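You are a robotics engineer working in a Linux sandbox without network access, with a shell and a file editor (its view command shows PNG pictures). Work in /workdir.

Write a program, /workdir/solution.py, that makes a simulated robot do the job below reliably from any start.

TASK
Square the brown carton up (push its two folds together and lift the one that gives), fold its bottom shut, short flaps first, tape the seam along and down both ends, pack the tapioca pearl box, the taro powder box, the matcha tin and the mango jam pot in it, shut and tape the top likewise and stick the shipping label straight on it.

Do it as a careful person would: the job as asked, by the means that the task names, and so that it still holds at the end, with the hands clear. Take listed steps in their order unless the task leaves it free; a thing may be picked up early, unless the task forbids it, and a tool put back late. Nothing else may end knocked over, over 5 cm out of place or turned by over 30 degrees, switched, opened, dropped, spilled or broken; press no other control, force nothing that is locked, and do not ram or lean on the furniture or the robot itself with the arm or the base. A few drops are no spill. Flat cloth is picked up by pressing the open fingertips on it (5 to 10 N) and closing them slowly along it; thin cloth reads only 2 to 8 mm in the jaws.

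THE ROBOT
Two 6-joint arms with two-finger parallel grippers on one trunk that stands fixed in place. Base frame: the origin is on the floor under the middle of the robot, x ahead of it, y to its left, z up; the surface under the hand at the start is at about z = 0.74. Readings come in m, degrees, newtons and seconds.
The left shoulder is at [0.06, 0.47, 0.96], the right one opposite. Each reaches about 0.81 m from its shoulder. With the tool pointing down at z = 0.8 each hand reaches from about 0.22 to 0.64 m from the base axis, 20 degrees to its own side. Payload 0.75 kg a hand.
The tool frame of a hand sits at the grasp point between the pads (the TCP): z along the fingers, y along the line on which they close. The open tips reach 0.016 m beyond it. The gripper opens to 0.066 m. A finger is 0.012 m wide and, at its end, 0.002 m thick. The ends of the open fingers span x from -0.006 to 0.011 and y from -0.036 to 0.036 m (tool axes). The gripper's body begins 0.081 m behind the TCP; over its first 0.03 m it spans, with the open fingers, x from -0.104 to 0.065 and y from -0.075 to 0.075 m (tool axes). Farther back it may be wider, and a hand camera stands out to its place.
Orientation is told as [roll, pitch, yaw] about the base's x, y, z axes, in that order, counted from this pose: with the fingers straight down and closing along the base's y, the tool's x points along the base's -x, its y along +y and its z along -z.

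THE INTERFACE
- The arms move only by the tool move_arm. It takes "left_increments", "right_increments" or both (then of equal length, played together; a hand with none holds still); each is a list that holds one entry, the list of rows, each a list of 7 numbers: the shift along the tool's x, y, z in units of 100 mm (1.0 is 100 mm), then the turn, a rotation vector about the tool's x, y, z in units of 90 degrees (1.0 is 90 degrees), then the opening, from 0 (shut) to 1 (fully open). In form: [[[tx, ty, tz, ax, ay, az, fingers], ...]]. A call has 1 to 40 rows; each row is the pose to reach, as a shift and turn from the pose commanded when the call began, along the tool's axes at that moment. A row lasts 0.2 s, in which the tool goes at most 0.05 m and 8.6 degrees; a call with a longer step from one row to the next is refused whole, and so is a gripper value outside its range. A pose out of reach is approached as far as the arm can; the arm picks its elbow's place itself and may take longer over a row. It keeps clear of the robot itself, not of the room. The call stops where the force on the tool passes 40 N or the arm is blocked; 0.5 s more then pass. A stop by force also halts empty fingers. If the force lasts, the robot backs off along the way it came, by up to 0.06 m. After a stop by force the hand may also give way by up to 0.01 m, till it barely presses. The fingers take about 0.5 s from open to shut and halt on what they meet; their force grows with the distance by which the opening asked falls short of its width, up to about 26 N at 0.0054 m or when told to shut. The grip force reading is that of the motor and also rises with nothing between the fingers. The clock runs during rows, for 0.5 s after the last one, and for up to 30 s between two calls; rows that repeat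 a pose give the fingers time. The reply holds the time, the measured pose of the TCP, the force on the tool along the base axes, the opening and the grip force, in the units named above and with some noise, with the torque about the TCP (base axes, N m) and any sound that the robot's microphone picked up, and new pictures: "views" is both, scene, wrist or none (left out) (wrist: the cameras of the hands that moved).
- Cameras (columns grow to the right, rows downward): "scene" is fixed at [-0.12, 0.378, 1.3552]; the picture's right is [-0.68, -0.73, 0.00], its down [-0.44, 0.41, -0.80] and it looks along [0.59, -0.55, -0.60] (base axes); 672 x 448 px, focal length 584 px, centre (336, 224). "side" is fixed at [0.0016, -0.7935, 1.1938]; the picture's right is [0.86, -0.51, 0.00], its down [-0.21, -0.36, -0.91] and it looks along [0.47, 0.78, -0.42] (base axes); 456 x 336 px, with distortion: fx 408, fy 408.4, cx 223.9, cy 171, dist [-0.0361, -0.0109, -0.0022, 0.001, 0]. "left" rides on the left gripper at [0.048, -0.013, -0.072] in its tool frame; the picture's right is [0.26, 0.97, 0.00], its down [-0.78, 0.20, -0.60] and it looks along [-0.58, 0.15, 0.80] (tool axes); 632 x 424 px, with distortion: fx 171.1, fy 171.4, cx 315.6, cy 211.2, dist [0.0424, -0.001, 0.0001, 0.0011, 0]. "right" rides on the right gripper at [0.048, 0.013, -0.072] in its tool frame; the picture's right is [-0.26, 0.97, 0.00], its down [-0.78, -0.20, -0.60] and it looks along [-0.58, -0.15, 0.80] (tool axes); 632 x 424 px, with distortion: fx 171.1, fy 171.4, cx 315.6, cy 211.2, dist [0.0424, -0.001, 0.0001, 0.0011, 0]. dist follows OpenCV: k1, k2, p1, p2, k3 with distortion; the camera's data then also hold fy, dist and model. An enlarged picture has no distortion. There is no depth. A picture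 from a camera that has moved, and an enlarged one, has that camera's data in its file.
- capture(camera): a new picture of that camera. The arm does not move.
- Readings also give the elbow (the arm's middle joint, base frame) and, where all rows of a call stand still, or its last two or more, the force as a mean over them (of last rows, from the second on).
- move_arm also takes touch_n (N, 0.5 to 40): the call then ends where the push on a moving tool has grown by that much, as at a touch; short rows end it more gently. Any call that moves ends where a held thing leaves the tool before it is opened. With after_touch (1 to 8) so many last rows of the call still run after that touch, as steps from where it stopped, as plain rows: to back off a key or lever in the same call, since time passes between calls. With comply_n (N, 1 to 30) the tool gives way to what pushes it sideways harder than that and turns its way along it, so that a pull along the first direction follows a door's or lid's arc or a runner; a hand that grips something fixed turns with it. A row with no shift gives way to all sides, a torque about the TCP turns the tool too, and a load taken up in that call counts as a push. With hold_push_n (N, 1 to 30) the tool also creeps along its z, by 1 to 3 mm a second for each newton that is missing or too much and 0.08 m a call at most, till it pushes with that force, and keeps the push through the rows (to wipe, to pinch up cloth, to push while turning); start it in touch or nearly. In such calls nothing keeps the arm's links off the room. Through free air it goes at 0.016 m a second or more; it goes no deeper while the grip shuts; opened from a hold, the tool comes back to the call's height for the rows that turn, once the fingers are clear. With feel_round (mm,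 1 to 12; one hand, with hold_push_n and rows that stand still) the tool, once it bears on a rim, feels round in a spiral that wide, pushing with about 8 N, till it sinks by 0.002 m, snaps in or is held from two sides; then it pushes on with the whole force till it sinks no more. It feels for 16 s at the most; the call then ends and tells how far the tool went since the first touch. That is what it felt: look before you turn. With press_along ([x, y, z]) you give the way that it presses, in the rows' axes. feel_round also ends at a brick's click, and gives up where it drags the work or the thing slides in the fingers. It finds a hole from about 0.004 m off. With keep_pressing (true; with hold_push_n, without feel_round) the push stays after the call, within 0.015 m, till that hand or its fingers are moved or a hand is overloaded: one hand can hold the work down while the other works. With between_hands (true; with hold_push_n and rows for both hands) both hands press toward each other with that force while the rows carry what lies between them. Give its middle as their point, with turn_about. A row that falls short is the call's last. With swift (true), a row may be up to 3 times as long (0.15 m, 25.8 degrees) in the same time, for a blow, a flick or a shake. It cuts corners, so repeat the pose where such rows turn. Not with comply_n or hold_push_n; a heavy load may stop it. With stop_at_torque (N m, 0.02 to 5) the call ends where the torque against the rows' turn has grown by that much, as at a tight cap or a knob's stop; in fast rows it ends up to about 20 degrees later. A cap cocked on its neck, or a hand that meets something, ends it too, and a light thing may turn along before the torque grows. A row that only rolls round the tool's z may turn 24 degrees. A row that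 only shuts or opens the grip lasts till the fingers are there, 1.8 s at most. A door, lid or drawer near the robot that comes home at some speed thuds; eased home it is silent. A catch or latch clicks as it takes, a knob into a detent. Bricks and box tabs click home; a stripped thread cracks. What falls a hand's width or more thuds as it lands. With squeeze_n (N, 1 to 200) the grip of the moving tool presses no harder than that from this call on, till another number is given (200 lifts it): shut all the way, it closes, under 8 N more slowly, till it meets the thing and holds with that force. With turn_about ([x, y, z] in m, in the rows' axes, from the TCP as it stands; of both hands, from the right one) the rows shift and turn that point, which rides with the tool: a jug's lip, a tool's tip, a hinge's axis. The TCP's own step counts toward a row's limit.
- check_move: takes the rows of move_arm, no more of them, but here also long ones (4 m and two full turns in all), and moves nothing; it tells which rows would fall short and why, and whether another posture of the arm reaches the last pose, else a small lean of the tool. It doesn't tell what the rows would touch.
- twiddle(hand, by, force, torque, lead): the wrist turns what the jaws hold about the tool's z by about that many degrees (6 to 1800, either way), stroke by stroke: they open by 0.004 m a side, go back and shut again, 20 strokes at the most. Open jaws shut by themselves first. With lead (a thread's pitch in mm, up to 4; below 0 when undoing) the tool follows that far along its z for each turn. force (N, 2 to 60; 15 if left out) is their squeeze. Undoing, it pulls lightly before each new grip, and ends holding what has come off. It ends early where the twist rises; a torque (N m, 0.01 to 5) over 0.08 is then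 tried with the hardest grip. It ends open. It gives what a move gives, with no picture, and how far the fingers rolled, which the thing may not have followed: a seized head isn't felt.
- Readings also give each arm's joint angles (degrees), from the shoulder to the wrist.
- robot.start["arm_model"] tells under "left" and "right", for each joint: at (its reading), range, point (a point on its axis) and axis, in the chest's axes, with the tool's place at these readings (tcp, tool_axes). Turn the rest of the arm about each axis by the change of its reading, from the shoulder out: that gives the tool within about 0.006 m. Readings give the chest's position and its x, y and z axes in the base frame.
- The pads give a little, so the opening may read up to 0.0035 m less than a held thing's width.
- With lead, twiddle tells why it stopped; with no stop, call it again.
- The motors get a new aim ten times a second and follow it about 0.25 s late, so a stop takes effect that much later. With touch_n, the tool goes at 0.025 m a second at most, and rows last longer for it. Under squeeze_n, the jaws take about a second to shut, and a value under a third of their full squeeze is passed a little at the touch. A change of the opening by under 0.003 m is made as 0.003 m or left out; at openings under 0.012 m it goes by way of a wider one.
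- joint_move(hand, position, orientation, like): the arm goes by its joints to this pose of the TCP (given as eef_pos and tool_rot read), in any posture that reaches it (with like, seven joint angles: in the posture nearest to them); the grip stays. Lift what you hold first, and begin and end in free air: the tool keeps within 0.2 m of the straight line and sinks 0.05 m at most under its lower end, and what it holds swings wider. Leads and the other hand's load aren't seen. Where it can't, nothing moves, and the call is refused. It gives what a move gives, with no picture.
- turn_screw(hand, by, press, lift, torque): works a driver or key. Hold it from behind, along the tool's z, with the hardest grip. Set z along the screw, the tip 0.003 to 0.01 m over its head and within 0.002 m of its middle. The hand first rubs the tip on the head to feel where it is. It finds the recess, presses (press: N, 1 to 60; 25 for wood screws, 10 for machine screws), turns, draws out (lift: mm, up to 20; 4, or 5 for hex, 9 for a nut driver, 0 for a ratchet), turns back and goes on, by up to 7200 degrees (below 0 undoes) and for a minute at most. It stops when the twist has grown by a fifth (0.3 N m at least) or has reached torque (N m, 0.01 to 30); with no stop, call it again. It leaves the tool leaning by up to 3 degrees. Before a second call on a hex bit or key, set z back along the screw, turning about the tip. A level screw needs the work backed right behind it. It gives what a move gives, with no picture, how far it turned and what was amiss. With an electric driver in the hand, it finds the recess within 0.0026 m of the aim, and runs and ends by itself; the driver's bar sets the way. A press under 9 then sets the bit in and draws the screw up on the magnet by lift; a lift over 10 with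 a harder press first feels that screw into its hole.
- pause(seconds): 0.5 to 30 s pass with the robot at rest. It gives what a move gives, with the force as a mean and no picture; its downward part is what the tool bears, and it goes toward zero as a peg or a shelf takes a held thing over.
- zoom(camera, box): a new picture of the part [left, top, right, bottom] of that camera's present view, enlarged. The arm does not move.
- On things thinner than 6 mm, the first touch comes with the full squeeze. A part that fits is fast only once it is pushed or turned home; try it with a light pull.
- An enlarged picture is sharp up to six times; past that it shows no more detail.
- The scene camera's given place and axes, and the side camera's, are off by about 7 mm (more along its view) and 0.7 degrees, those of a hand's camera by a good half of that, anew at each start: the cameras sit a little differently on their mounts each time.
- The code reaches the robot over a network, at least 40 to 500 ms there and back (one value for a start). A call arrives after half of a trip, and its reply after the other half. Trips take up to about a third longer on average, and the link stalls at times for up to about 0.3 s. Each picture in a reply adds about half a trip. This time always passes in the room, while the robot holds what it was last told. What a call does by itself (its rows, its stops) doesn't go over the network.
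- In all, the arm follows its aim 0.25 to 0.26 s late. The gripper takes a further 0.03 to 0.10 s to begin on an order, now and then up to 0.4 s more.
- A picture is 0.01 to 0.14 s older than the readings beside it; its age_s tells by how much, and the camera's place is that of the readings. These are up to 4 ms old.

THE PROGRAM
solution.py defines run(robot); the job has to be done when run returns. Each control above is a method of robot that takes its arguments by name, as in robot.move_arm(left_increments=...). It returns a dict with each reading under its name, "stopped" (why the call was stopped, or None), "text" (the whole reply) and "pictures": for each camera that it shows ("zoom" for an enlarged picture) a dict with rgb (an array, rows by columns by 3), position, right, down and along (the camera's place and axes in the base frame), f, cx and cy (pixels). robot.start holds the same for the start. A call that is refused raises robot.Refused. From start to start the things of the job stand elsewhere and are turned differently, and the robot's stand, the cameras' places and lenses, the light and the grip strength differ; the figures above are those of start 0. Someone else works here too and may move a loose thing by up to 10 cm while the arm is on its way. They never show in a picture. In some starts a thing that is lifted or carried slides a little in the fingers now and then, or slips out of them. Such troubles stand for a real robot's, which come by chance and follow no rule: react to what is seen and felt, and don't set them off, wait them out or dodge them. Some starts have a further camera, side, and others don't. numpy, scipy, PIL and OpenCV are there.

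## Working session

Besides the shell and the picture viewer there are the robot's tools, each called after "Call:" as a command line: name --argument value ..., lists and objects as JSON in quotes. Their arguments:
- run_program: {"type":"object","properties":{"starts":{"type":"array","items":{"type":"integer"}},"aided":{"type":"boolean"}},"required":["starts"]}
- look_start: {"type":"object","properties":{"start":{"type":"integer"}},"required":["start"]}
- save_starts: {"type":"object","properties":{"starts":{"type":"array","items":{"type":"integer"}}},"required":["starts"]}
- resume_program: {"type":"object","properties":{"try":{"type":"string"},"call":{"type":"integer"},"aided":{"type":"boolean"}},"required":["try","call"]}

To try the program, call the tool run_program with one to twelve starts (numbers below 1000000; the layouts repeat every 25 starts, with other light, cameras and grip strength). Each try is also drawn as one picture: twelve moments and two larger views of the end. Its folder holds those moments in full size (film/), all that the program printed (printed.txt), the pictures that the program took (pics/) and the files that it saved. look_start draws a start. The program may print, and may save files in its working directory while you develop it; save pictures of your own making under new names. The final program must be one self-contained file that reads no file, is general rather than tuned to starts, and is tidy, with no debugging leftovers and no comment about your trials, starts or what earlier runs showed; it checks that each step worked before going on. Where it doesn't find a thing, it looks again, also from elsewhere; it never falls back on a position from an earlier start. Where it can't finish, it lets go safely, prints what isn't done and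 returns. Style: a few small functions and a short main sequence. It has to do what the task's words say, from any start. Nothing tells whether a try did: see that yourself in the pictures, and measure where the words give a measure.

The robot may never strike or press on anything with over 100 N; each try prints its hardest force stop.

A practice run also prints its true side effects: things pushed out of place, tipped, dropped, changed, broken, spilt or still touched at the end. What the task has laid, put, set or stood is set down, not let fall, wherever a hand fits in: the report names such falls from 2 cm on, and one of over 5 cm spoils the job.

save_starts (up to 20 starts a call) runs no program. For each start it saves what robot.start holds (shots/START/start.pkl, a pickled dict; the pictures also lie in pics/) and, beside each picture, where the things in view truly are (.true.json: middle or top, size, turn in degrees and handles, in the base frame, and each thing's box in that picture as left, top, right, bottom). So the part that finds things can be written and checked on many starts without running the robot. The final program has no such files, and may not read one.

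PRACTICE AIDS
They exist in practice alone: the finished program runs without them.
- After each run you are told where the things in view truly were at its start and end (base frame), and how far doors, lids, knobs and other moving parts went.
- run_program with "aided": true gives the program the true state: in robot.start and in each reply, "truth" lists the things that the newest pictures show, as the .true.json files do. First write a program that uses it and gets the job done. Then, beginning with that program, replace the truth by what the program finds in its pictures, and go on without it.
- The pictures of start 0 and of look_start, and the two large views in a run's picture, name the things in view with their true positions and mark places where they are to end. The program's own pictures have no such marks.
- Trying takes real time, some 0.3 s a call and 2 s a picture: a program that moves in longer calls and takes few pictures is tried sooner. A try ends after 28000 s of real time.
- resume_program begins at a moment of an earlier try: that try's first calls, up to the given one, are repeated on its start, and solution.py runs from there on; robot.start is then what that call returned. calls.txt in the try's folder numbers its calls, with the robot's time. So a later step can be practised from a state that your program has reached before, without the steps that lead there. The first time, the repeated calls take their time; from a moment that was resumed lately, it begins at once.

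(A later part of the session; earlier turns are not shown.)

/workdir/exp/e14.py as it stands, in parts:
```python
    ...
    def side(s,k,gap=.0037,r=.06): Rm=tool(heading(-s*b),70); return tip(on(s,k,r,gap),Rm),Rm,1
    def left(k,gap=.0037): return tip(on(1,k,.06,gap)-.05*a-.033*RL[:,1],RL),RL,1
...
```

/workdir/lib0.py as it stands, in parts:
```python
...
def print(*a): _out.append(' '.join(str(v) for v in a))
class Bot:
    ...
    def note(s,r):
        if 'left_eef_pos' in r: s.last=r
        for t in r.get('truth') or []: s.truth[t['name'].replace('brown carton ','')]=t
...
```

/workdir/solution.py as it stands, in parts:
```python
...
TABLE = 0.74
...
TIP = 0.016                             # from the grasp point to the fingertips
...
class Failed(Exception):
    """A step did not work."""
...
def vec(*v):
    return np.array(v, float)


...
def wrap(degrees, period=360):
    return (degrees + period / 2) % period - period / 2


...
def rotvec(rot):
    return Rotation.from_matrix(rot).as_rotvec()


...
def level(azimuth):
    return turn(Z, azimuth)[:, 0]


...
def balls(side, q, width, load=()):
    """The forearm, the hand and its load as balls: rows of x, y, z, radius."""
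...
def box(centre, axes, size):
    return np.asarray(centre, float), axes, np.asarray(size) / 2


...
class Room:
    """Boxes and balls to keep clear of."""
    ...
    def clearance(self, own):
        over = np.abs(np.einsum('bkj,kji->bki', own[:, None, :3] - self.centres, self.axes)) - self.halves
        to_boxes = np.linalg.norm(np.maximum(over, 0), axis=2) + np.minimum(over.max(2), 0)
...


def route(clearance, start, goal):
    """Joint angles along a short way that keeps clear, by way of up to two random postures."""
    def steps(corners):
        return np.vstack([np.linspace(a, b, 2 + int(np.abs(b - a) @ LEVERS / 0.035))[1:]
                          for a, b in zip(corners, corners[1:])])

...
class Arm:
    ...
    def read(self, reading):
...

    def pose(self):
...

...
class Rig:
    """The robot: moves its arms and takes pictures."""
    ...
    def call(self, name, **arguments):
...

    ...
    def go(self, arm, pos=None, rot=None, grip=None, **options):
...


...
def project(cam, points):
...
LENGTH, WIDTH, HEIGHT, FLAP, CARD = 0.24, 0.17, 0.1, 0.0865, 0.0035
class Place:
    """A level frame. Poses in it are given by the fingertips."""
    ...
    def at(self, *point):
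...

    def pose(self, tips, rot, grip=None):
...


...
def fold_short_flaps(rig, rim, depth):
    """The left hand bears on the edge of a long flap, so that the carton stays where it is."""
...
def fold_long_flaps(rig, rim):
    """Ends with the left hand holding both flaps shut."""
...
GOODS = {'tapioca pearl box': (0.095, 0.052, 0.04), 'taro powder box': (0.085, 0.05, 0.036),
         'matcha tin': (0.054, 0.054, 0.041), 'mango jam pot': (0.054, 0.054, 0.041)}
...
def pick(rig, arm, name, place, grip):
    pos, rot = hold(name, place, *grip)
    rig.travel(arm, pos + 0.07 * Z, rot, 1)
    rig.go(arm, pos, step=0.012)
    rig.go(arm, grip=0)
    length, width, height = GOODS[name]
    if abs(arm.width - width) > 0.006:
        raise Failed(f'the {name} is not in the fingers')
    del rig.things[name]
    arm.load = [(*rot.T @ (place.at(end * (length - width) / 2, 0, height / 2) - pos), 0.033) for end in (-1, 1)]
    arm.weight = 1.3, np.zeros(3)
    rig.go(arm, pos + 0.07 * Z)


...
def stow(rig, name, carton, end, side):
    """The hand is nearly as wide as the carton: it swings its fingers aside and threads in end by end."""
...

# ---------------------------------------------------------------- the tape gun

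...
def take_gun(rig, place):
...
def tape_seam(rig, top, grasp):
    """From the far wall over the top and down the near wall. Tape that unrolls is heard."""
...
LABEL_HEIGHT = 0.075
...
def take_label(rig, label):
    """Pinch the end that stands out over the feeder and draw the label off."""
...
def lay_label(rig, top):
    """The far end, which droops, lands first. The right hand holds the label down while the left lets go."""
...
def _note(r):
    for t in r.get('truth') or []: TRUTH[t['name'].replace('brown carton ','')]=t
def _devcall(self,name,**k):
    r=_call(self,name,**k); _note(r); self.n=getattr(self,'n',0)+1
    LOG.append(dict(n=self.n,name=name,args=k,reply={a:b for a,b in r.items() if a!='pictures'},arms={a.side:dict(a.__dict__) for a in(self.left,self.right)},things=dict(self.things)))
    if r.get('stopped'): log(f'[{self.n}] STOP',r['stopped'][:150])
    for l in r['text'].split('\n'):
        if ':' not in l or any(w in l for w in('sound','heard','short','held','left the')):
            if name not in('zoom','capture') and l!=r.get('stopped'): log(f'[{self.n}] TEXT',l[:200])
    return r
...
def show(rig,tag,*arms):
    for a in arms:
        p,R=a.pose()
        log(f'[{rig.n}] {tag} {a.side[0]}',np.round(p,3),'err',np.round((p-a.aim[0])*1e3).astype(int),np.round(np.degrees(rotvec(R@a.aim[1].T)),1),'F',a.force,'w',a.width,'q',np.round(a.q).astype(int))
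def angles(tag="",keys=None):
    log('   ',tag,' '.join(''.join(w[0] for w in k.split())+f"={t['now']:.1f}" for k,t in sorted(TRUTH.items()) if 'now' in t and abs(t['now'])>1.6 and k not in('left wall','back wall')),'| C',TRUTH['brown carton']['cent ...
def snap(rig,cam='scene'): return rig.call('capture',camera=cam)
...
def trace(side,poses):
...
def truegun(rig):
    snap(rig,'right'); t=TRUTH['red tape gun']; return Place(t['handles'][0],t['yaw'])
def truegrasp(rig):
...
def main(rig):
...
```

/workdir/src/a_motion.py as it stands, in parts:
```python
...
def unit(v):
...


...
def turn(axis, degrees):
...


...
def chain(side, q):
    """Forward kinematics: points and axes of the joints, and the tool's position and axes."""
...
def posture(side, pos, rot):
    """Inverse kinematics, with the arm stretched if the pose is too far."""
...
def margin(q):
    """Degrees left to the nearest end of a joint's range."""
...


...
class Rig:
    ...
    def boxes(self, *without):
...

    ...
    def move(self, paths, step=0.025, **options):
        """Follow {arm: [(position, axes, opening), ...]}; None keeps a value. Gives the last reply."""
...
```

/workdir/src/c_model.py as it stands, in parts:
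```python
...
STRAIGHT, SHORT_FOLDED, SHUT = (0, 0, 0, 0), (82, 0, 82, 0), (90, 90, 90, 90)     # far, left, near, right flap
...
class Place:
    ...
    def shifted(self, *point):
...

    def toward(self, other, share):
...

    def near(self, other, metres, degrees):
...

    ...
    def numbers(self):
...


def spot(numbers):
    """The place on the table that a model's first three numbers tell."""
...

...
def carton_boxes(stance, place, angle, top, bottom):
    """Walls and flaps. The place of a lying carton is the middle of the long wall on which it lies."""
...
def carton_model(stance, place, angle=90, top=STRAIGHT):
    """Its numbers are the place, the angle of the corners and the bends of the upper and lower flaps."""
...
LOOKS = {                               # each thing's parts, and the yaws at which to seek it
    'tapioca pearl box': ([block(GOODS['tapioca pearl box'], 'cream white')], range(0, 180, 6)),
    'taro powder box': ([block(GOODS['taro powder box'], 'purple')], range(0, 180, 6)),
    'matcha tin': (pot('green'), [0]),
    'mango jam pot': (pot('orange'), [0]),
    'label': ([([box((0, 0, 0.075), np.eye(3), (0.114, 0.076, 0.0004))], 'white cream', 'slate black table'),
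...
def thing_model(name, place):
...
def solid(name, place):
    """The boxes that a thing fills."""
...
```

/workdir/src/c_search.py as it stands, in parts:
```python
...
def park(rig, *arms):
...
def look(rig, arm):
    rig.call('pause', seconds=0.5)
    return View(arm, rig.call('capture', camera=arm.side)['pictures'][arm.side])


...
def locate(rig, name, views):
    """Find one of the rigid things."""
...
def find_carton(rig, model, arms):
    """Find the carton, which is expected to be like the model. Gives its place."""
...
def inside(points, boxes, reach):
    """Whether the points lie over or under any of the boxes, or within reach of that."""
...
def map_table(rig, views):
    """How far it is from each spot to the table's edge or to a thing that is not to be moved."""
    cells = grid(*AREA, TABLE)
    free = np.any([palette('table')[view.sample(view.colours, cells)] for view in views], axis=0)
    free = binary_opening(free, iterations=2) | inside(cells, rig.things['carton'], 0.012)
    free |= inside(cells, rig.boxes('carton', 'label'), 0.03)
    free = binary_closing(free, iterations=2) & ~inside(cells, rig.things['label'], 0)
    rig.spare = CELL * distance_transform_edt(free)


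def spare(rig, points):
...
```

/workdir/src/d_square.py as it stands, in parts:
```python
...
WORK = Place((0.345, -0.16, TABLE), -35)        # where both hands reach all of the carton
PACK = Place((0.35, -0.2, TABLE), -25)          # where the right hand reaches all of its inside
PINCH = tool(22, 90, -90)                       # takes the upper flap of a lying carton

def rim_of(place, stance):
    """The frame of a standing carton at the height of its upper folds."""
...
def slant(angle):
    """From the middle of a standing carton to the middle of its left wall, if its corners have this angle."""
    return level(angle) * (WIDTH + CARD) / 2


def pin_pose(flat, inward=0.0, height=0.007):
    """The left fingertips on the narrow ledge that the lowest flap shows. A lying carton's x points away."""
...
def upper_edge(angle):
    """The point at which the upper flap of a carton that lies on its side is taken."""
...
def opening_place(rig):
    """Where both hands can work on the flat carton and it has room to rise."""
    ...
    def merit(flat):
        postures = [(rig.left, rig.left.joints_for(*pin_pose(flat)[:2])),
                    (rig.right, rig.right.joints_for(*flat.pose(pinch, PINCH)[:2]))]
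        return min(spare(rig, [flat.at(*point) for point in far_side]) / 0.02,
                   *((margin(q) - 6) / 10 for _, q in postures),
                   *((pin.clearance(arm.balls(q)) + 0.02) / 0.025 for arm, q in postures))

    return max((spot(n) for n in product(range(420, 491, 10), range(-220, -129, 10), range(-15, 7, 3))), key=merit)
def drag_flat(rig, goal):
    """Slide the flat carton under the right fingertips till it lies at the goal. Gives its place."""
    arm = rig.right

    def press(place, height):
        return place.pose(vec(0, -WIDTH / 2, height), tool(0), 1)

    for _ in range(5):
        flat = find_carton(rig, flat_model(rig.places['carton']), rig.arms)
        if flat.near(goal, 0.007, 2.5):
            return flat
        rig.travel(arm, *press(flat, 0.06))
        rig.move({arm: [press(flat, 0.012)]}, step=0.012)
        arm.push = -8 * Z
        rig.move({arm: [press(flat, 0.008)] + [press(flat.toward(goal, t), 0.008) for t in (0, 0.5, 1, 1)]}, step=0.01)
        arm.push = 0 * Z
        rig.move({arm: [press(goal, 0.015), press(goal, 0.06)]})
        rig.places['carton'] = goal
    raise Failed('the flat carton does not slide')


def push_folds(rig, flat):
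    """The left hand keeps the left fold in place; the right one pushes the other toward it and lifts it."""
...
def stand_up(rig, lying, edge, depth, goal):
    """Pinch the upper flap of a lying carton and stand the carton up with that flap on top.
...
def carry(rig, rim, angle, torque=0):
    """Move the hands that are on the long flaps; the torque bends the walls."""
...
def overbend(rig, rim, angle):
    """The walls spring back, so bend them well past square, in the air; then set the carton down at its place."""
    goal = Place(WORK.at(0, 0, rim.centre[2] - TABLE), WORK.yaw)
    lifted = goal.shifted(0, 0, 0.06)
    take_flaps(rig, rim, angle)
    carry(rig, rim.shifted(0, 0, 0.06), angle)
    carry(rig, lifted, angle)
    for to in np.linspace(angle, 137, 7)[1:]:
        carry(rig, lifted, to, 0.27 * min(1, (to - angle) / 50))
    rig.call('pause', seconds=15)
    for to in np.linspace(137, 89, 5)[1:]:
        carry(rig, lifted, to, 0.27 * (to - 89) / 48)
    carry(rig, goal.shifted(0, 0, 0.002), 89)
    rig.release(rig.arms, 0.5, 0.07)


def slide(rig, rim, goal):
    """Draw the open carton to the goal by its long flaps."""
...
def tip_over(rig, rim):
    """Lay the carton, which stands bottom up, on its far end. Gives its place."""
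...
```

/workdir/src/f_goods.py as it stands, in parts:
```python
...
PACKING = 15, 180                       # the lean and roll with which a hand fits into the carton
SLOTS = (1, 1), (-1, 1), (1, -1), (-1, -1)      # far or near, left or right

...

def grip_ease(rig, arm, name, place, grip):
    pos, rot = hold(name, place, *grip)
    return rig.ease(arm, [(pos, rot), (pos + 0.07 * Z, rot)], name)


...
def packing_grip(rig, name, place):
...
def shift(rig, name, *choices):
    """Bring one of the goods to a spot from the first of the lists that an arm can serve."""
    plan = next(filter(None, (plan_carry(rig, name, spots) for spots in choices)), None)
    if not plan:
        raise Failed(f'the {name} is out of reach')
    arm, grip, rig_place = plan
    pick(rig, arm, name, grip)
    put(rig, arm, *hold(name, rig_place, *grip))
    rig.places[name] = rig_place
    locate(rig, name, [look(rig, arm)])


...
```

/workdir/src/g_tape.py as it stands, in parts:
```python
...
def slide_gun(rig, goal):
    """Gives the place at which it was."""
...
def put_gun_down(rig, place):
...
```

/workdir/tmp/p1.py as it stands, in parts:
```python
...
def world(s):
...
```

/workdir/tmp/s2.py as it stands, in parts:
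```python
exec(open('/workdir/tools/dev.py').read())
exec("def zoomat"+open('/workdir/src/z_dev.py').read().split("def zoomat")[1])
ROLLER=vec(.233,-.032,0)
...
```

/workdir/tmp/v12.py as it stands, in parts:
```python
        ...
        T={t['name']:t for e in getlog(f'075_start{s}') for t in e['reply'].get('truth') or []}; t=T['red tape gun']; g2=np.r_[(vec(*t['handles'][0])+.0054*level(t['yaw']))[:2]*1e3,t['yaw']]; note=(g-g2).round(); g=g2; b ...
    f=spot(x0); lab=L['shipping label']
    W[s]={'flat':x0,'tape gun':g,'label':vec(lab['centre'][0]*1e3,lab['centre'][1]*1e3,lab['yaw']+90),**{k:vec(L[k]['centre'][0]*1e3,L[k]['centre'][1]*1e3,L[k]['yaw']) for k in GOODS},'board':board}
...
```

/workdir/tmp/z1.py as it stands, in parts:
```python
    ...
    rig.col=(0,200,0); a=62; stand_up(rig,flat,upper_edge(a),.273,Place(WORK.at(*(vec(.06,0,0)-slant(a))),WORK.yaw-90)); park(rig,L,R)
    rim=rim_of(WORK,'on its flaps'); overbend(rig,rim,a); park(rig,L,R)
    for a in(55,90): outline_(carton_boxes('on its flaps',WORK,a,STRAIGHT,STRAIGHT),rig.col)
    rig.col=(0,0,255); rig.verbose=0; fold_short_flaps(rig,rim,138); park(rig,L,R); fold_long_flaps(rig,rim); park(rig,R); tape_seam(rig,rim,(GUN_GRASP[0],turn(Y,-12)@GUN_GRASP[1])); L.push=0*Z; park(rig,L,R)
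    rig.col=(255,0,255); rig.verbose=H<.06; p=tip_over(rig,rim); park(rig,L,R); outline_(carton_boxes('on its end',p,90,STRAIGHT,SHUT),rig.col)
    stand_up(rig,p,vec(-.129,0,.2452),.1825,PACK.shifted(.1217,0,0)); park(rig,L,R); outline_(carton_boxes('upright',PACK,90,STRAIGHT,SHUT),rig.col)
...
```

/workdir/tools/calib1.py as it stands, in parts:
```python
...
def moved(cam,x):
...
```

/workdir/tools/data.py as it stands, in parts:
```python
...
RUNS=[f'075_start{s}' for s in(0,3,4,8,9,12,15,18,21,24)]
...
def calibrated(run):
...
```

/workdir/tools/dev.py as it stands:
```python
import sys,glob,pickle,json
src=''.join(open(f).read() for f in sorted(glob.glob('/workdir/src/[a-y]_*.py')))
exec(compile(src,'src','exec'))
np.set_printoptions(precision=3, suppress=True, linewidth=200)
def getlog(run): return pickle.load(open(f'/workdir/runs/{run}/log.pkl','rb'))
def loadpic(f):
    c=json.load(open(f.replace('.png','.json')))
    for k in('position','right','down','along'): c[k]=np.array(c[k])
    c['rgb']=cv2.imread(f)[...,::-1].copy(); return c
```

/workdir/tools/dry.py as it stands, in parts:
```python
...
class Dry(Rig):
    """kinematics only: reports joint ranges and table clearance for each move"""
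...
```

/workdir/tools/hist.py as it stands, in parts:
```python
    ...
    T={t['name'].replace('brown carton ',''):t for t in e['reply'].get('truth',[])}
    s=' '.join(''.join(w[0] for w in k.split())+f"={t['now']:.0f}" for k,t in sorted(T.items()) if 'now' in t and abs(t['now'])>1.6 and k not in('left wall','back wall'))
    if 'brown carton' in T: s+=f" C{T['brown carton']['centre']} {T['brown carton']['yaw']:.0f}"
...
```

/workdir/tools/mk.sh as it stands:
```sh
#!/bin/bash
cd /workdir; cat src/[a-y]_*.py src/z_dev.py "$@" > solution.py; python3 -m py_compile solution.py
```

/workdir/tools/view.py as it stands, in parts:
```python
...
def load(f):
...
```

View /workdir/tmp/m1.png

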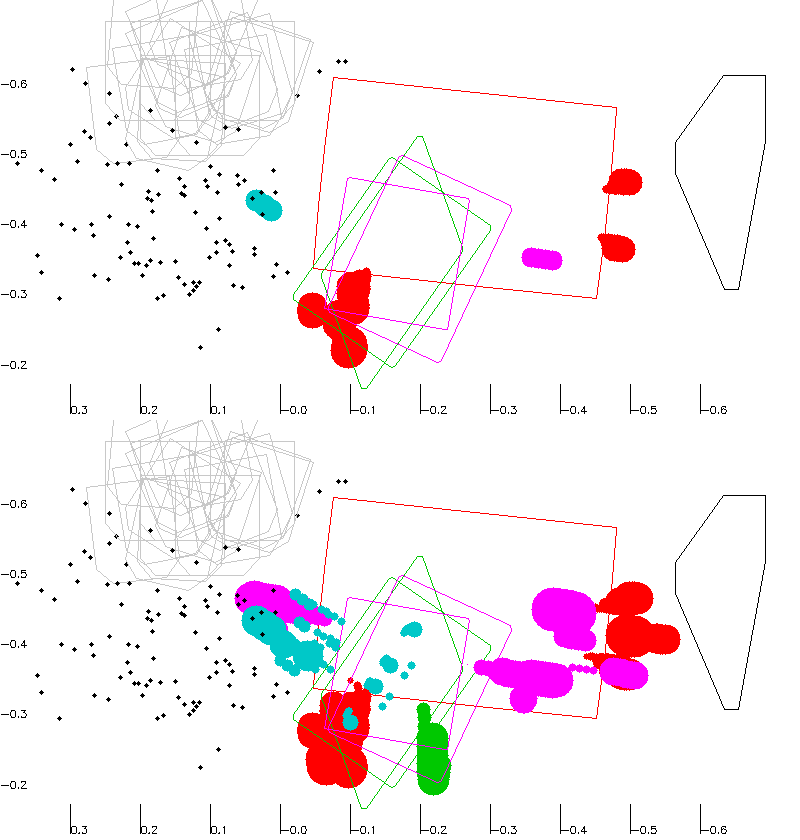

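```bash
cd /workdir && python3 - <<'EOF'
s=open('src/d_square.py').read()
s=s.replace("""    lifted = goal.shifted(0, 0, 0.06)
""","""    lifted = Place(goal.centre + ROOMY + 0.06 * Z, goal.yaw)
""")
s=s.replace("""PINCH = tool""","""ROOMY = 0.04 * X                                # a skewed carton stands further out, clear of the robot
PINCH = tool""")
s=s.replace("""    carry(rig, goal.shifted(0, 0, 0.002), 89)
""","""    for height in (0.03, 0.002):
        carry(rig, goal.shifted(0, 0, height), 89)
""")
open('src/d_square.py','w').write(s)
s=open('src/c_search.py').read()
s=s.replace("""    free |= inside(cells, rig.boxes('carton', 'label'), 0.03)
""","""    free |= inside(cells, rig.boxes('carton', 'label', *(n for n in GOODS if rig.places[n].centre[0] > 0.55)), 0.03)
""")
s=s.replace("How far it is from each spot to the table's edge or to a thing that is not to be moved.","How far it is from each spot to the table's edge, or to a thing that is fixed or hard to reach.")
open('src/c_search.py','w').write(s)
s=open('src/f_goods.py').read()
s=s.replace("SLOTS = (1, 1), (-1, 1), (1, -1), (-1, -1)      # far or near, left or right","""SLOTS = (1, 1), (1, -1), (-1, 1), (-1, -1)      # far or near, left or right
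ASIDE = range(260, 501, 40), range(100, 381, 40), range(-90, 90, 30)        # x, y and yaw of spots out of the way
HANDY = range(280, 461, 20), range(-45, 61, 15), range(0, 46, 15)           # and of spots that both hands reach""")
s=s.replace("""def grip_ease(""",'''def bulk(name, place):
    """One of the goods as balls."""
    length, width, height = GOODS[name]
    return np.array([(*place.at(end * (length - width) / 2, 0, height / 2), 0.033) for end in (-1, 1)])


def free_spots(rig, name, ranges):
    """(merit, place) for the places at which the thing has room."""
    room, places = Room(rig.boxes(name)), [spot(numbers) for numbers in product(*ranges)]
    gaps = [min(room.clearance(bulk(name, place)), spare(rig, bulk(name, place)) - 0.025) for place in places]
    return [(min(1, gap / 0.025), place) for gap, place in zip(gaps, places) if gap > 0]


def grip_ease(''')
s=s.replace("""    length, width, height = GOODS[name]
    if abs(arm.width - width) > 0.006:""","""    if abs(arm.width - GOODS[name][1]) > 0.006:""")
s=s.replace("""    arm.load = [(*rot.T @ (place.at(end * (length - width) / 2, 0, height / 2) - pos), 0.033) for end in (-1, 1)]
""","""    arm.load = [(*rot.T @ (ball[:3] - pos), ball[3]) for ball in bulk(name, place)]
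""")
s=s.replace("rig_place","place")
s+='''

def clear_way(rig, zone):
    """Move the goods that are in the zone aside, if need be from hand to hand by way of the table."""
    for _ in range(10):
        blocking = [name for name in GOODS if Room(zone).clearance(bulk(name, rig.places[name])) < 0]
        if not blocking:
            return
        name = max(blocking, key=lambda name: rig.places[name].centre[1])
        shift(rig, name, free_spots(rig, name, ASIDE), free_spots(rig, name, HANDY))
    raise Failed('there is no room for the carton')


def pack(rig, name, slot):
    carton = find_carton(rig, carton_model('upright', rig.places['carton']), rig.arms)
    if packing_grip(rig, name, rig.places[name])[0] < 0.3:
        shift(rig, name, [(min(merit, packing_grip(rig, name, place)[0]), place)
                          for merit, place in free_spots(rig, name, HANDY)])
    ease, grip = packing_grip(rig, name, rig.places[name])
    if ease < 0:
        raise Failed(f'the {name} is out of reach')
    pick(rig, rig.right, name, grip)
    stow(rig, name, carton, *slot)
    model = thing_model(name, carton.shifted(0.055 * slot[0], 0.03 * slot[1], 2 * CARD))
    fit([look(rig, rig.right)], model, (24, 12, 6, 3, 2))
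    rig.note('packed', name, model)
'''
open('src/f_goods.py','w').write(s)
EOF
cat > src/i_main.py <<'EOF'


# ---------------------------------------------------------------- the job

def make_room(rig):
    """Move the tape gun and the goods out of the way, and choose where to open the carton."""
    rig.places['home of the gun'] = slide_gun(rig, GUN_REST)
    flat, goal = rig.places['carton'], opening_place(rig)
    swept = [box(place.at(0, -0.085, 0), place.axes, (0.285, 0.42, 0.2))
             for place in (flat.toward(goal, t) for t in (0.4, 0.7, 1))]
    clear_way(rig, swept + [box(goal.at(0, 0.1, 0), goal.axes, (0.285, 0.09, 0.2)),
                            box((0.35, -0.25, TABLE), np.eye(3), (0.4, 0.51, 0.2))])
    rig.places['opening'] = goal


def open_carton(rig):
    flat = drag_flat(rig, rig.places['opening'])
    push_folds(rig, flat)


def stand_sleeve(rig):
    model = carton_model('lying', rig.places['carton'], 55)
    lying = find_carton(rig, model, rig.arms)
    angle = model.numbers[3] + 10
    corner = WORK.at(*(0.06 * X - slant(angle))) + ROOMY
    stand_up(rig, lying, upper_edge(angle), HEIGHT + 2 * FLAP, Place(corner, WORK.yaw - 90))
    rig.places['carton'] = Place(WORK.centre + ROOMY, WORK.yaw)


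def square_up(rig):
    angle = 62
    for _ in range(3):
        model = carton_model('on its flaps', rig.places['carton'], angle)
        place = find_carton(rig, model, rig.arms)
        if abs(model.numbers[3] - 90) < 5:
            return
        overbend(rig, rim_of(place, 'on its flaps'), model.numbers[3])
        rig.places['carton'], angle = WORK, 90
    raise Failed('the carton does not stay square')


def centre(rig, stance, top, goal=WORK):
    """Bring the open carton to its place. Gives its rim."""
    for _ in range(3):
        place = find_carton(rig, carton_model(stance, rig.places['carton'], top=top), rig.arms)
        if place.near(goal, 0.012, 3):
            break
        slide(rig, rim_of(place, stance), rim_of(goal, stance))
        rig.places['carton'] = goal
    return rim_of(place, stance)


def fold_short(rig, stance):
    fold_short_flaps(rig, centre(rig, stance, STRAIGHT), 128 if stance == 'upright' else 138)


def fold_long(rig, stance):
    fold_long_flaps(rig, centre(rig, stance, SHORT_FOLDED))


def tape(rig, stance, rest):
    place = find_carton(rig, carton_model(stance, rig.places['carton'], top=SHUT), [rig.right])
    counts = tape_seam(rig, rim_of(place, stance).shifted(0, 0, CARD), take_gun(rig))
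    rig.note('rips', counts)
    rig.left.push = 0 * Z
    rig.go(rig.left, rig.left.aim[0] + 0.06 * Z)
    put_gun_down(rig, rig.places[rest] if rest else GUN_REST)


def lay_on_end(rig):
    place = find_carton(rig, carton_model('on its flaps', rig.places['carton'], top=SHUT), rig.arms)
    rig.places['carton'] = tip_over(rig, rim_of(place, 'on its flaps').shifted(0, 0, CARD))


def stand_carton(rig):
    lying = find_carton(rig, carton_model('on its end', rig.places['carton']), rig.arms)
    stand_up(rig, lying, vec(-0.129, 0, 0.2452), 0.1825, PACK.shifted(0.1217, 0, 0))
    rig.places['carton'] = PACK


def pack_goods(rig):
    centre(rig, 'upright', STRAIGHT, PACK)
    for name, slot in zip(sorted(GOODS, key=lambda name: rig.places[name].centre[1]), SLOTS):
        pack(rig, name, slot)


def stick_label(rig):
    place = find_carton(rig, carton_model('upright', rig.places['carton'], top=SHUT), rig.arms)
    label = locate(rig, 'label', [look(rig, rig.left)])
    take_label(rig, label.shifted(0, 0, LABEL_HEIGHT))
    lay_label(rig, rim_of(place, 'upright').shifted(0, 0, CARD))
    park(rig, *rig.arms)


STEPS = [(survey,), (make_room,), (open_carton,), (stand_sleeve,), (square_up,),
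         (fold_short, 'on its flaps'), (fold_long, 'on its flaps'), (tape, 'on its flaps', None),
         (lay_on_end,), (stand_carton,), (pack_goods,),
         (fold_short, 'upright'), (fold_long, 'upright'), (tape, 'upright', 'home of the gun'), (stick_label,)]
EOF
cp src/z_dev.py old/z_dev_v1.py
cat > src/z_dev.py <<'EOF'


# ---- DEV
import pickle, traceback, os, time, copy
np.set_printoptions(precision=3, suppress=True, linewidth=200)
LOG=[]; _out=[]; TRUTH={}; MARKS=[]; FINDS=[]
def log(*a): _out.append(' '.join(str(v) for v in a))
_call=Rig.call
def _note(r):
    for t in r.get('truth') or []: TRUTH[t['name'].replace('brown carton ','')]=t
def _devcall(self,name,**k):
    self.n+=1
    try: r=_call(self,name,**k)
    except self.robot.Refused as e: log(f'[{self.n}] REFUSED',name,str(e)[:150]); raise
    _note(r)
    LOG.append(dict(n=self.n,name=name,args=k,reply={a:b for a,b in r.items() if a!='pictures'},arms={a.side:dict(a.__dict__) for a in self.arms}))
    if r.get('stopped'): log(f'[{self.n}] STOP',r['stopped'][:150])
    for l in r['text'].split('\n'):
        if ':' not in l or any(w in l for w in('sound','heard','short','held','left the')):
            if name not in('zoom','capture') and l!=r.get('stopped'): log(f'[{self.n}] TEXT',l[:160])
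    return r
Rig.call=_devcall
Rig.note=lambda s,*a:log(f'[{s.n}]',*(f'{v.numbers.round(1)} share {v.share:.2f}' if isinstance(v,Model) else v for v in a))
def show(rig,tag,*arms):
    for a in arms:
        p,R=a.pose()
        log(f'[{rig.n}] {tag} {a.side[0]}',np.round(p,3),'err',np.round((p-a.aim[0])*1e3).astype(int),np.round(np.degrees(rotvec(R@a.aim[1].T)),1),'F',a.force,'w',a.width,'q',np.round(a.q).astype(int))
def flaps():
    return ' '.join(''.join(w[0] for w in k.split())+f"={t['now']:.0f}" for k,t in sorted(TRUTH.items()) if 'now' in t and abs(t['now'])>2.5 and k not in('left wall','back wall'))
def angles(tag=""): log('   ',tag,flaps(),'| C',TRUTH['brown carton']['centre'],TRUTH['brown carton']['yaw'],TRUTH['brown carton']['tilt'])
def snap(rig,cam='scene'): return rig.call('capture',camera=cam)
def truth_of(name):
    T=TRUTH
    if name=='carton':
        f=vec(*T['brown carton']['centre'])
        if f[2]<.75: return vec(*f[:2]*1e3,T['brown carton']['yaw']+90)
        c=(f+vec(*T['back wall']['centre']))/2; return vec(*c[:2]*1e3,T['brown carton']['yaw'])
    if name=='tape gun': t=T['red tape gun']; return vec(*(vec(*t['handles'][0])+.0054*level(t['yaw']))[:2]*1e3,t['yaw'])
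    if name=='label': t=T['shipping label']; return vec(*vec(*t['centre'][:2])*1e3,t['yaw']+90)
    t=T[name]; return vec(*vec(*t['centre'][:2])*1e3,t['yaw'] if 'box' in name else 0)
_find=find
def find(rig,name,model,yaws,views,arms):
    n0=model.numbers.copy(); t0=time.process_time(); k0=rig.n
    try: return _find(rig,name,model,yaws,views,arms)
    finally:
        try: e=model.numbers[:3]-truth_of(name); e[2]=wrap(e[2],180); e=e.round(1)
        except Exception: e=''
        log(f'[{rig.n}] {name[:6]}',model.numbers.round().astype(int),'sh %.2f'%model.share,'err',e,flaps() if name=='carton' else '','TOUR' if rig.n>k0 else '','%.0fs'%(time.process_time()-t0))
def mark(rig,k):
    MARKS.append((k,rig.n,copy.deepcopy(({a.side:a.__dict__ for a in rig.arms},{key:v for key,v in rig.__dict__.items() if key not in('robot','left','right','arms')},TRUTH))))
def resume(rig,run,k):
    marks=pickle.load(open(f'/workdir/runs/{run}/marks.pkl','rb')); MARKS.extend(m for m in marks if m[0]<k)
    _,n,(arms,rest,truth)=[m for m in marks if m[0]==k][0]
    for a in rig.arms: a.__dict__.update(arms[a.side])
    rig.__dict__.update(rest); TRUTH.update(truth)
class _P(pickle.Pickler):
    def reducer_override(s,o): return (eval,(f'type("Place",(),{{}})',)) if False else NotImplemented
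def _plain(marks):
    return marks
def steps(rig,first=0,last=99):
    for k,(step,*args) in enumerate(STEPS):
        if first<=k<=last:
            mark(rig,k); log(f'== {k} {step.__name__} at call {rig.n}'); step(rig,*args)
    mark(rig,last+1); log(f'== end at call {rig.n}')
def run(robot):
    import sys,types
    m=sys.modules['devplace']=types.ModuleType('devplace'); m.Place=Place; Place.__module__='devplace'
    rig=Rig(robot); rig.n=0; _note(robot.start)
    try: main(rig)
    except Exception: log(''.join(l for l in traceback.format_exc().splitlines(True) if not l.startswith('    ')))
    finally:
        open('out.txt','w').write('\n'.join(_out)+'\n'); pickle.dump(LOG,open('log.pkl','wb')); pickle.dump(MARKS,open('marks.pkl','wb'))
def zoomat(rig,cam,P,half,pic=None):
    pic=pic or snap(rig,cam)['pictures'][cam]
    H,W=pic['rgb'].shape[:2]; u,v=project(pic,P); hv=half*H/W
    l=np.clip(u-half,0,W-2*half); t=np.clip(v-hv,0,H-2*hv)
    rig.call('zoom',camera=cam,box=[int(x) for x in(l,t,l+2*half,t+2*hv)]); return pic
EOF
python3 - <<'EOF'
s=open('/workdir/src/z_dev.py').read()
a=s.index('class _P('); b=s.index('def steps(')
open('/workdir/src/z_dev.py','w').write(s[:a]+s[b:])
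EOF
echo 'def main(rig): steps(rig)' > exp/all.py; tools/mk.sh exp/all.py; python3 -m pyflakes solution.py 2>/dev/null | head
```

```text
(no output)
```

Call:
run_program --starts '[9]' --aided true

```text
start 9: the program ran to its end; ended at 260 s after 101 calls; force stops 0; side effects: none; picture: runs/076_start9/film.png
truly, at the start (base frame, m): brown carton middle [0.39, -0.105, 0.742], turned -90.0 degrees; tapioca pearl box middle [0.25, 0.088, 0.76], turned -162.0 degrees; brown carton inside top [0.345, -0.105, 0.828], turned -90.0 degrees; taro powder box middle [0.399, 0.269, 0.758], turned 6.0 degrees; matcha tin middle [0.445, 0.09, 0.76], turned -90.0 degrees; mango jam pot middle [0.379, 0.181, 0.76], turned -120.0 degrees; shipping label middle [0.555, 0.14, 0.815], turned -90.0 degrees; brown carton left bottom flap middle [0.3, -0.07, 0.749], turned to 0.0 degrees (shut 90.0, open 0.0); brown carton front bottom flap middle [0.296, -0.105, 0.742], turned to 0.0 degrees (shut 90.0, open 0.0); brown carton left wall middle [0.39, -0.07, 0.749], turned to 2.0 degrees (shut 90.0, open 0.0); label feeder middle [0.581, 0.14, 0.777], turned -90.0 degrees; brown carton back bottom flap middle [0.296, -0.275, 0.752], turned to 0.0 degrees (shut 90.0, open 0.0); brown carton left top flap middle [0.48, -0.07, 0.749], turned to 0.0 degrees (shut 90.0, open 0.0); brown carton back wall middle [0.39, -0.275, 0.752], turned to 178.0 degrees (shut 90.0, open 0.0); brown carton front top flap middle [0.484, -0.105, 0.742], turned to 0.0 degrees (shut 90.0, open 0.0); brown carton right bottom flap middle [0.3, -0.31, 0.745], turned to -0.0 degrees (shut 90.0, open 0.0)
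truly, at the end (base frame, m): brown carton middle [0.439, -0.124, 0.742], turned -98.0 degrees; tapioca pearl box middle [0.25, 0.088, 0.76], turned -162.0 degrees; brown carton inside top [0.395, -0.117, 0.828], turned -98.0 degrees; taro powder box middle [0.399, 0.269, 0.758], turned 6.0 degrees; matcha tin middle [0.445, 0.09, 0.76], turned -90.0 degrees; mango jam pot middle [0.379, 0.181, 0.76], turned -120.0 degrees; shipping label middle [0.555, 0.14, 0.815], turned -90.0 degrees; brown carton back wall middle [0.415, -0.292, 0.752], turned to 178.0 degrees (shut 90.0, open 0.0); brown carton back top flap middle [0.508, -0.305, 0.752], turned to 0.0 degrees (shut 90.0, open 0.0); brown carton right wall middle [0.41, -0.327, 0.745], turned to 2.0 degrees (shut 90.0, open 0.0); brown carton back bottom flap middle [0.322, -0.278, 0.752], turned to 0.0 degrees (shut 90.0, open 0.0); brown carton front top flap middle [0.532, -0.137, 0.742], turned to 0.1 degrees (shut 90.0, open 0.0); brown carton left wall middle [0.444, -0.089, 0.749], turned to 2.0 degrees (shut 90.0, open 0.0); brown carton right top flap middle [0.499, -0.339, 0.745], turned to -0.0 degrees (shut 90.0, open 0.0); brown carton front bottom flap middle [0.347, -0.11, 0.742], turned to 0.1 degrees (shut 90.0, open 0.0); brown carton left top flap middle [0.533, -0.102, 0.749], turned to 0.0 degrees (shut 90.0, open 0.0)
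truly, parts that move: brown carton left bottom flap turns from 90 (shut) to 0 (open) degrees: 0 at the start, 0 to 0 on the way, 0 at the end; brown carton front bottom flap turns from 90 (shut) to 0 (open) degrees: 0 at the start, 0 to 0.1 on the way, 0.1 at the end; brown carton left wall turns from 90 (shut) to 0 (open) degrees: 2 at the start, 2 to 2 on the way, 2 at the end; brown carton back bottom flap turns from 90 (shut) to 0 (open) degrees: 0 at the start, 0 to 0 on the way, 0 at the end; brown carton left top flap turns from 90 (shut) to 0 (open) degrees: 0 at the start, 0 to 0 on the way, 0 at the end; brown carton back wall turns from 90 (shut) to 0 (open) degrees: 178 at the start, 178 to 178 on the way, 178 at the end; brown carton front top flap turns from 90 (shut) to 0 (open) degrees: 0 at the start, 0 to 0.1 on the way, 0.1 at the end; brown carton right bottom flap turns from 90 (shut) to 0 (open) degrees: -0 at the start, -0 to -0 on the way, -0 at the end
```

```bash
cd /workdir && cut -c1-170 runs/076_start9/out.txt
```

```text
== 0 survey at call 0
[41] tapioc [251  91  18] sh 0.77 err [ 0.7  3.  -0.3]   1s
[41] taro p [399 273   7] sh 0.63 err [-0.1  4.4  0.7]   1s
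[41] matcha [446  94   2] sh 0.76 err [0.9 4.3 2.4]   1s
[41] mango  [379 185   1] sh 0.74 err [0.  4.2 0.7]   1s
[41] label [555 145   0] sh 0.77 err [0.2 5.3 0.2]   1s
[41] tape g [ 335 -544   10] sh 0.78 err [4.6 4.1 0. ]   6s
== 1 make_room at call 41
[44] tape g [ 335 -546   11] sh 0.70 err [5.  2.4 0.5]   0s
[51] tape g [ 371 -644    1] sh 0.73 err [6.2 2.8 0.5]   0s
== 2 open_carton at call 51
[57] carton [ 393 -101    0] sh 0.99 err [2.6 4.2 0.4]   0s
[67] carton [ 437 -114   -7] sh 0.98 err [2.3 4.9 0.3]   0s
[77] carton [ 439 -116   -7] sh 0.99 err [2.9 5.1 0.1]   0s
[87] carton [ 440 -117   -7] sh 0.99 err [3.1 4.9 0.8]   0s
[97] carton [ 441 -117   -7] sh 0.98 err [2.4 4.6 0.5]   0s
Traceback (most recent call last):
  File "solution.py", line 1582, in run
  File "solution.py", line 1591, in main
  File "solution.py", line 1576, in steps
  File "solution.py", line 1436, in open_carton
  File "solution.py", line 874, in drag_flat
<run_path>.Failed: the flat carton does not slide
```

```bash
cd /workdir && cat > tools/trace.py <<'EOF'
# trace.py RUN first last : pose errors of each move
exec(open('/workdir/tools/dev.py').read())
for e in getlog(sys.argv[1]):
    if int(sys.argv[2])<=e['n']<=int(sys.argv[3]) and e['name']=='move_arm':
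        for s in('left','right'):
            if s+'_increments' in e['args']:
                a=e['arms'][s]; p,R=chain(s,a['q']+a['offset'])[2:]; p=p+a['base']/1000; tip=p+TIP*R[:,2]
                print(e['n'],s[0],'tip',np.round((tip-TABLE*Z)*1e3).astype(int),'err',np.round((p-a['aim'][0])*1e3).astype(int),np.round(np.degrees(rotvec(R@a['aim'][1].T))).astype(int),'push',np.round(a['push']).astype(int),'F',np.round(a['force']).astype(int),'w %.1f'%(a['width']*1e3))
EOF
python3 tools/trace.py 076_start9 57 80
```

```text
58 r tip [ 393 -186   58] err [-1  0 -2] [0 0 0] push [0 0 0] F [-3 -2  2] w 65.6
59 r tip [ 393 -186   12] err [-1 -1  0] [0 0 0] push [0 0 0] F [-2 -1  9] w 65.5
60 r tip [ 428 -195   12] err [-10  17   4] [0 0 1] push [ 0  0 -8] F [-9  2 19] w 65.5
61 r tip [ 438 -215   58] err [ 0 -3 -2] [0 0 0] push [0 0 0] F [ 0  0 -2] w 65.6
62 l tip [365 235 304] err [ 2 -2 -1] [0 0 0] push [0 0 0] F [-1  1  0] w 66.0
63 r tip [ 363 -417  304] err [-1  1 -1] [0 0 0] push [0 0 0] F [4 0 0] w 65.6
68 r tip [ 429 -200   59] err [ 1 -1 -1] [0 0 0] push [0 0 0] F [-3 -3  1] w 65.6
69 r tip [ 427 -200   12] err [ 0 -2  0] [0 0 0] push [0 0 0] F [-2 -1  8] w 65.3
70 r tip [ 432 -201   12] err [-6 11  4] [ 0 -1  1] push [ 0  0 -8] F [-5  2 20] w 65.3
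71 r tip [ 440 -214   59] err [ 2 -2 -1] [0 0 0] push [0 0 0] F [ 0  0 -2] w 65.6
72 l tip [365 235 304] err [ 2 -2 -1] [0 0 0] push [0 0 0] F [0 0 0] w 66.0
73 r tip [ 362 -416  303] err [-1  2 -1] [0 0 0] push [0 0 0] F [4 0 1] w 65.6
78 r tip [ 428 -201   58] err [-1 -1 -2] [0 0 0] push [0 0 0] F [-3 -2  2] w 65.6
79 r tip [ 427 -202   12] err [-1 -1  0] [0 0 0] push [0 0 0] F [-2 -1  8] w 65.3
80 r tip [ 432 -203   12] err [-6  9  4] [ 0 -1  2] push [ 0  0 -8] F [-5  1 21] w 65.5
```

```bash
cd /workdir && python3 - <<'EOF'
s=open('src/d_square.py').read()
s=s.replace("""        rig.move({arm: [press(flat, 0.008)] + [press(flat.toward(goal, t), 0.008) for t in (0, 0.5, 1, 1)]}, step=0.01)
        arm.push = 0 * Z
        rig.move({arm: [press(goal, 0.015), press(goal, 0.06)]})
""","""        rig.go(arm)
        arm.push = 3.7 * unit(press(goal, 0)[0] - press(flat, 0)[0]) - 8 * Z        # against the friction
        rig.move({arm: [press(flat.toward(goal, t), 0.012) for t in (0, 0.5, 1, 1)]}, step=0.01)
        arm.push = 0 * Z
        rig.move({arm: [press(goal, 0.015), press(goal, 0.06)]})
""")
s=s.replace("if flat.near(goal, 0.007, 2.5):","if flat.near(goal, 0.008, 3):")
open('src/d_square.py','w').write(s)
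s=open('src/i_main.py').read()
s=s.replace("    rig.places['opening'] = goal\n","    rig.places['opening'] = goal\n    rig.note('goal', goal.numbers())\n")
open('src/i_main.py','w').write(s)
EOF
cat > tools/res.sh <<'EOF'
#!/bin/bash
# res.sh RUN K [LAST]: build a solution that resumes at step K; prints the call number
cd /workdir; echo "def main(rig): resume(rig,'$1',$2); steps(rig,$2,${3:-99})" > exp/res.py; tools/mk.sh exp/res.py
python3 - <<E
import pickle,sys,types
m=sys.modules['devplace']=types.ModuleType('devplace'); m.Place=type('Place',(),{})
print('call',[n for k,n,_ in pickle.load(open('runs/$1/marks.pkl','rb')) if k==$2])
E
EOF
cat > tools/out.sh <<'EOF'
#!/bin/bash
# out.sh [N]: out.txt of the last N runs
cd /workdir; for d in $(ls -dt runs/*/ | head -${1:-1} | sort); do echo "#### $d"; cut -c1-${2:-170} $d/out.txt; done
EOF
chmod +x tools/*.sh; tools/res.sh 076_start9 2
```

```text
call [51]
```

Call:
resume_program --try "076_start9" --call 51 --aided true

```text
start 9: the program ran to its end; ended at 262 s after 55 calls; force stops 0; side effects: none; picture: runs/077_start9/film.png
truly, at the start (base frame, m): brown carton middle [0.39, -0.105, 0.742], turned -90.0 degrees; tapioca pearl box middle [0.25, 0.088, 0.76], turned -162.0 degrees; brown carton inside top [0.345, -0.105, 0.828], turned -90.0 degrees; taro powder box middle [0.399, 0.269, 0.758], turned 6.0 degrees; matcha tin middle [0.445, 0.09, 0.76], turned -90.0 degrees; mango jam pot middle [0.379, 0.181, 0.76], turned -120.0 degrees; shipping label middle [0.555, 0.14, 0.815], turned -90.0 degrees; brown carton left bottom flap middle [0.3, -0.07, 0.749], turned to 0.0 degrees (shut 90.0, open 0.0); brown carton front bottom flap middle [0.296, -0.105, 0.742], turned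 to 0.0 degrees (shut 90.0, open 0.0); brown carton left wall middle [0.39, -0.07, 0.749], turned to 2.0 degrees (shut 90.0, open 0.0); label feeder middle [0.581, 0.14, 0.777], turned -90.0 degrees; brown carton back bottom flap middle [0.296, -0.275, 0.752], turned to 0.0 degrees (shut 90.0, open 0.0); brown carton left top flap middle [0.48, -0.07, 0.749], turned to 0.0 degrees (shut 90.0, open 0.0); brown carton back wall middle [0.39, -0.275, 0.752], turned to 178.0 degrees (shut 90.0, open 0.0); brown carton front top flap middle [0.484, -0.105, 0.742], turned to 0.0 degrees (shut 90.0, open 0.0); brown carton right bottom flap middle [0.3, -0.31, 0.745], turned to -0.0 degrees (shut 90.0, open 0.0)
truly, at the end (base frame, m): brown carton middle [0.453, -0.133, 0.742], turned -102.0 degrees; tapioca pearl box middle [0.25, 0.088, 0.76], turned -162.0 degrees; brown carton inside top [0.41, -0.124, 0.828], turned -102.0 degrees; taro powder box middle [0.399, 0.269, 0.758], turned 6.0 degrees; matcha tin middle [0.445, 0.09, 0.76], turned -90.0 degrees; mango jam pot middle [0.379, 0.181, 0.76], turned -120.0 degrees; shipping label middle [0.555, 0.14, 0.815], turned -90.0 degrees; brown carton back wall middle [0.419, -0.299, 0.752], turned to 178.0 degrees (shut 90.0, open 0.0); brown carton left wall middle [0.46, -0.098, 0.749], turned to 2.0 degrees (shut 90.0, open 0.0); brown carton right wall middle [0.412, -0.334, 0.745], turned to 2.0 degrees (shut 90.0, open 0.0); brown carton back bottom flap middle [0.327, -0.28, 0.752], turned to 0.0 degrees (shut 90.0, open 0.0); brown carton back top flap middle [0.511, -0.318, 0.752], turned to 0.0 degrees (shut 90.0, open 0.0); brown carton front bottom flap middle [0.361, -0.114, 0.742], turned to 0.1 degrees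 (shut 90.0, open 0.0); brown carton front top flap middle [0.545, -0.151, 0.742], turned to 0.0 degrees (shut 90.0, open 0.0); brown carton left bottom flap middle [0.372, -0.08, 0.749], turned to 0.0 degrees (shut 90.0, open 0.0); brown carton left top flap middle [0.548, -0.116, 0.749], turned to 0.0 degrees (shut 90.0, open 0.0)
truly, parts that move: brown carton left bottom flap turns from 90 (shut) to 0 (open) degrees: 0 at the start, 0 to 0 on the way, 0 at the end; brown carton front bottom flap turns from 90 (shut) to 0 (open) degrees: 0 at the start, 0 to 0.1 on the way, 0.1 at the end; brown carton left wall turns from 90 (shut) to 0 (open) degrees: 2 at the start, 2 to 2 on the way, 2 at the end; brown carton back bottom flap turns from 90 (shut) to 0 (open) degrees: 0 at the start, 0 to 0 on the way, 0 at the end; brown carton left top flap turns from 90 (shut) to 0 (open) degrees: 0 at the start, 0 to 0 on the way, 0 at the end; brown carton back wall turns from 90 (shut) to 0 (open) degrees: 178 at the start, 178 to 178 on the way, 178 at the end; brown carton front top flap turns from 90 (shut) to 0 (open) degrees: 0 at the start, 0 to 0 on the way, 0 at the end; brown carton right bottom flap turns from 90 (shut) to 0 (open) degrees: -0 at the start, -0 to -0 on the way, -0 at the end
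```

```bash
cd /workdir && tools/out.sh
```

```text
#### runs/077_start9/
== 2 open_carton at call 51
[57] carton [ 392 -101    0] sh 0.99 err [2.5 4.2 0.4]   0s
[68] carton [ 457 -127  -11] sh 0.98 err [2.5 4.2 0.8]   0s
[79] carton [ 456 -128  -11] sh 0.99 err [3.2 4.3 0.8]   0s
[90] carton [ 456 -127  -11] sh 0.98 err [3.5 4.5 0.8]   0s
[101] carton [ 456 -128  -11] sh 0.99 err [3.3 5.2 0.8]   0s
Traceback (most recent call last):
  File "solution.py", line 1585, in run
  File "solution.py", line 1594, in main
  File "solution.py", line 1579, in steps
  File "solution.py", line 1439, in open_carton
  File "solution.py", line 876, in drag_flat
<run_path>.Failed: the flat carton does not slide
```

```bash
cd /workdir && python3 tools/trace.py 077_start9 68 76; python3 - <<'EOF'
s=open('src/d_square.py').read()
s=s.replace("""        return min(spare(rig, [flat.at(*point) for point in far_side]) / 0.02,
                   *((margin(q) - 6) / 10 for _, q in postures),
                   *((pin.clearance(arm.balls(q)) + 0.02) / 0.025 for arm, q in postures))
""","""        return min(1, spare(rig, [flat.at(*point) for point in far_side]) / 0.02,
                   *((margin(q) - 6) / 9 for _, q in postures),
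                   *((pin.clearance(arm.balls(q)) + 0.02) / 0.024 for arm, q in postures)) - flat.at(-0.1, 0, 0)[1]
""")
s=s.replace("if flat.near(goal, 0.008, 3):","if flat.near(goal, 0.008, 3) or tries and flat.near(goal, 0.012, 6):")
s=s.replace("    for _ in range(5):\n        flat = find_carton","    for tries in range(5):\n        flat = find_carton")
s=s.replace("""        rig.move({arm: [press(flat.toward(goal, t), 0.012) for t in (0, 0.5, 1, 1)]}, step=0.01)
        arm.push = 0 * Z
        rig.move({arm: [press(goal, 0.015), press(goal, 0.06)]})
""","""        pos, rot, _ = press(goal, 0.012)
        rig.move({arm: [press(flat, 0.012), (pos, turn(Z, np.clip(goal.yaw - flat.yaw, -3, 3)) @ rot, None)]}, step=0.01)
        arm.push = 0 * Z
        rig.move({arm: [(pos + up * Z, None, None) for up in (0.003, 0.05)]})
""")
open('src/d_square.py','w').write(s)
EOF
cat > tmp/t2.py <<'EOF'
exec(open('/workdir/tools/data.py').read())
exec(open('/workdir/tools/dry.py').read().split('\n',1)[1])
W=pickle.load(open('tmp/world.pkl','rb'))
for run in RUNS:
    s=int(run.split('start')[1]); arms,V,T=calibrated(run); rig=Dry(0); w=W[s]
    for k in LOOKS: rig.places[k]=spot(w[k]); rig.things[k]=solid(k,rig.places[k])
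    rig.things['carton']=carton_boxes('lying',spot(w['flat']),2,STRAIGHT,STRAIGHT); map_table(rig,V[:12]); g=opening_place(rig)
    print(s,w['flat'],g.numbers(),'spare %.3f'%spare(rig,[g.at(.137,y,0) for y in np.linspace(-.29,.14,12)]),'pin %.0f'%margin(posture('left',*pin_pose(g)[:2])),'gun %.3f'%spare(rig,[GUN_REST.at(*p) for p in((0,0,0),(.2,-.02,0))]))
EOF
python3 tmp/t2.py
```

```text
69 r tip [ 440 -211   60] err [ 0 -1  0] [0 0 1] push [0 0 0] F [-4 -2  1] w 65.6
70 r tip [ 440 -211   12] err [ 0 -1  0] [0 0 0] push [0 0 0] F [-2 -2  5] w 65.5
71 r tip [ 440 -212   12] err [ 0 -1  0] [0 0 0] push [ 0  0 -8] F [-1 -1 15] w 65.5
72 r tip [ 438 -211   12] err [0 1 0] [0 0 1] push [-3 -3 -8] F [4 5 9] w 66.0
73 r tip [ 438 -212   57] err [ 0  0 -3] [0 0 0] push [0 0 0] F [ 0  1 -2] w 65.6
74 l tip [365 234 304] err [ 2 -3 -1] [0 0 0] push [0 0 0] F [0 0 0] w 66.0
75 r tip [ 364 -417  304] err [ 0  1 -1] [0 0 0] push [0 0 0] F [3 0 2] w 65.6
0 [ 405. -149.    3.] [ 460. -190.  -15.] spare 0.031 pin 15 gun 0.018
3 [ 440. -105.    0.] [ 460. -190.  -15.] spare 0.096 pin 15 gun 0.006
4 [ 390. -155.    0.] [ 460. -200.  -15.] spare 0.049 pin 14 gun 0.009
8 [ 518. -234.   -4.] [ 460. -190.  -15.] spare 0.102 pin 15 gun 0.043
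9 [ 390. -105.    0.] [ 460. -190.  -15.] spare 0.052 pin 15 gun 0.028
12 [ 440. -205.    0.] [ 460. -190.  -15.] spare 0.070 pin 15 gun 0.047
15 [ 430. -181.   17.] [ 460. -190.  -15.] spare 0.100 pin 15 gun 0.111
18 [ 483. -193.   25.] [ 460. -190.  -15.] spare 0.082 pin 15 gun 0.111
21 [440. -55.   0.] [ 460. -190.  -15.] spare 0.103 pin 15 gun 0.111
24 [ 440. -205.    0.] [ 450. -180.   -6.] spare 0.015 pin 12 gun 0.047
```

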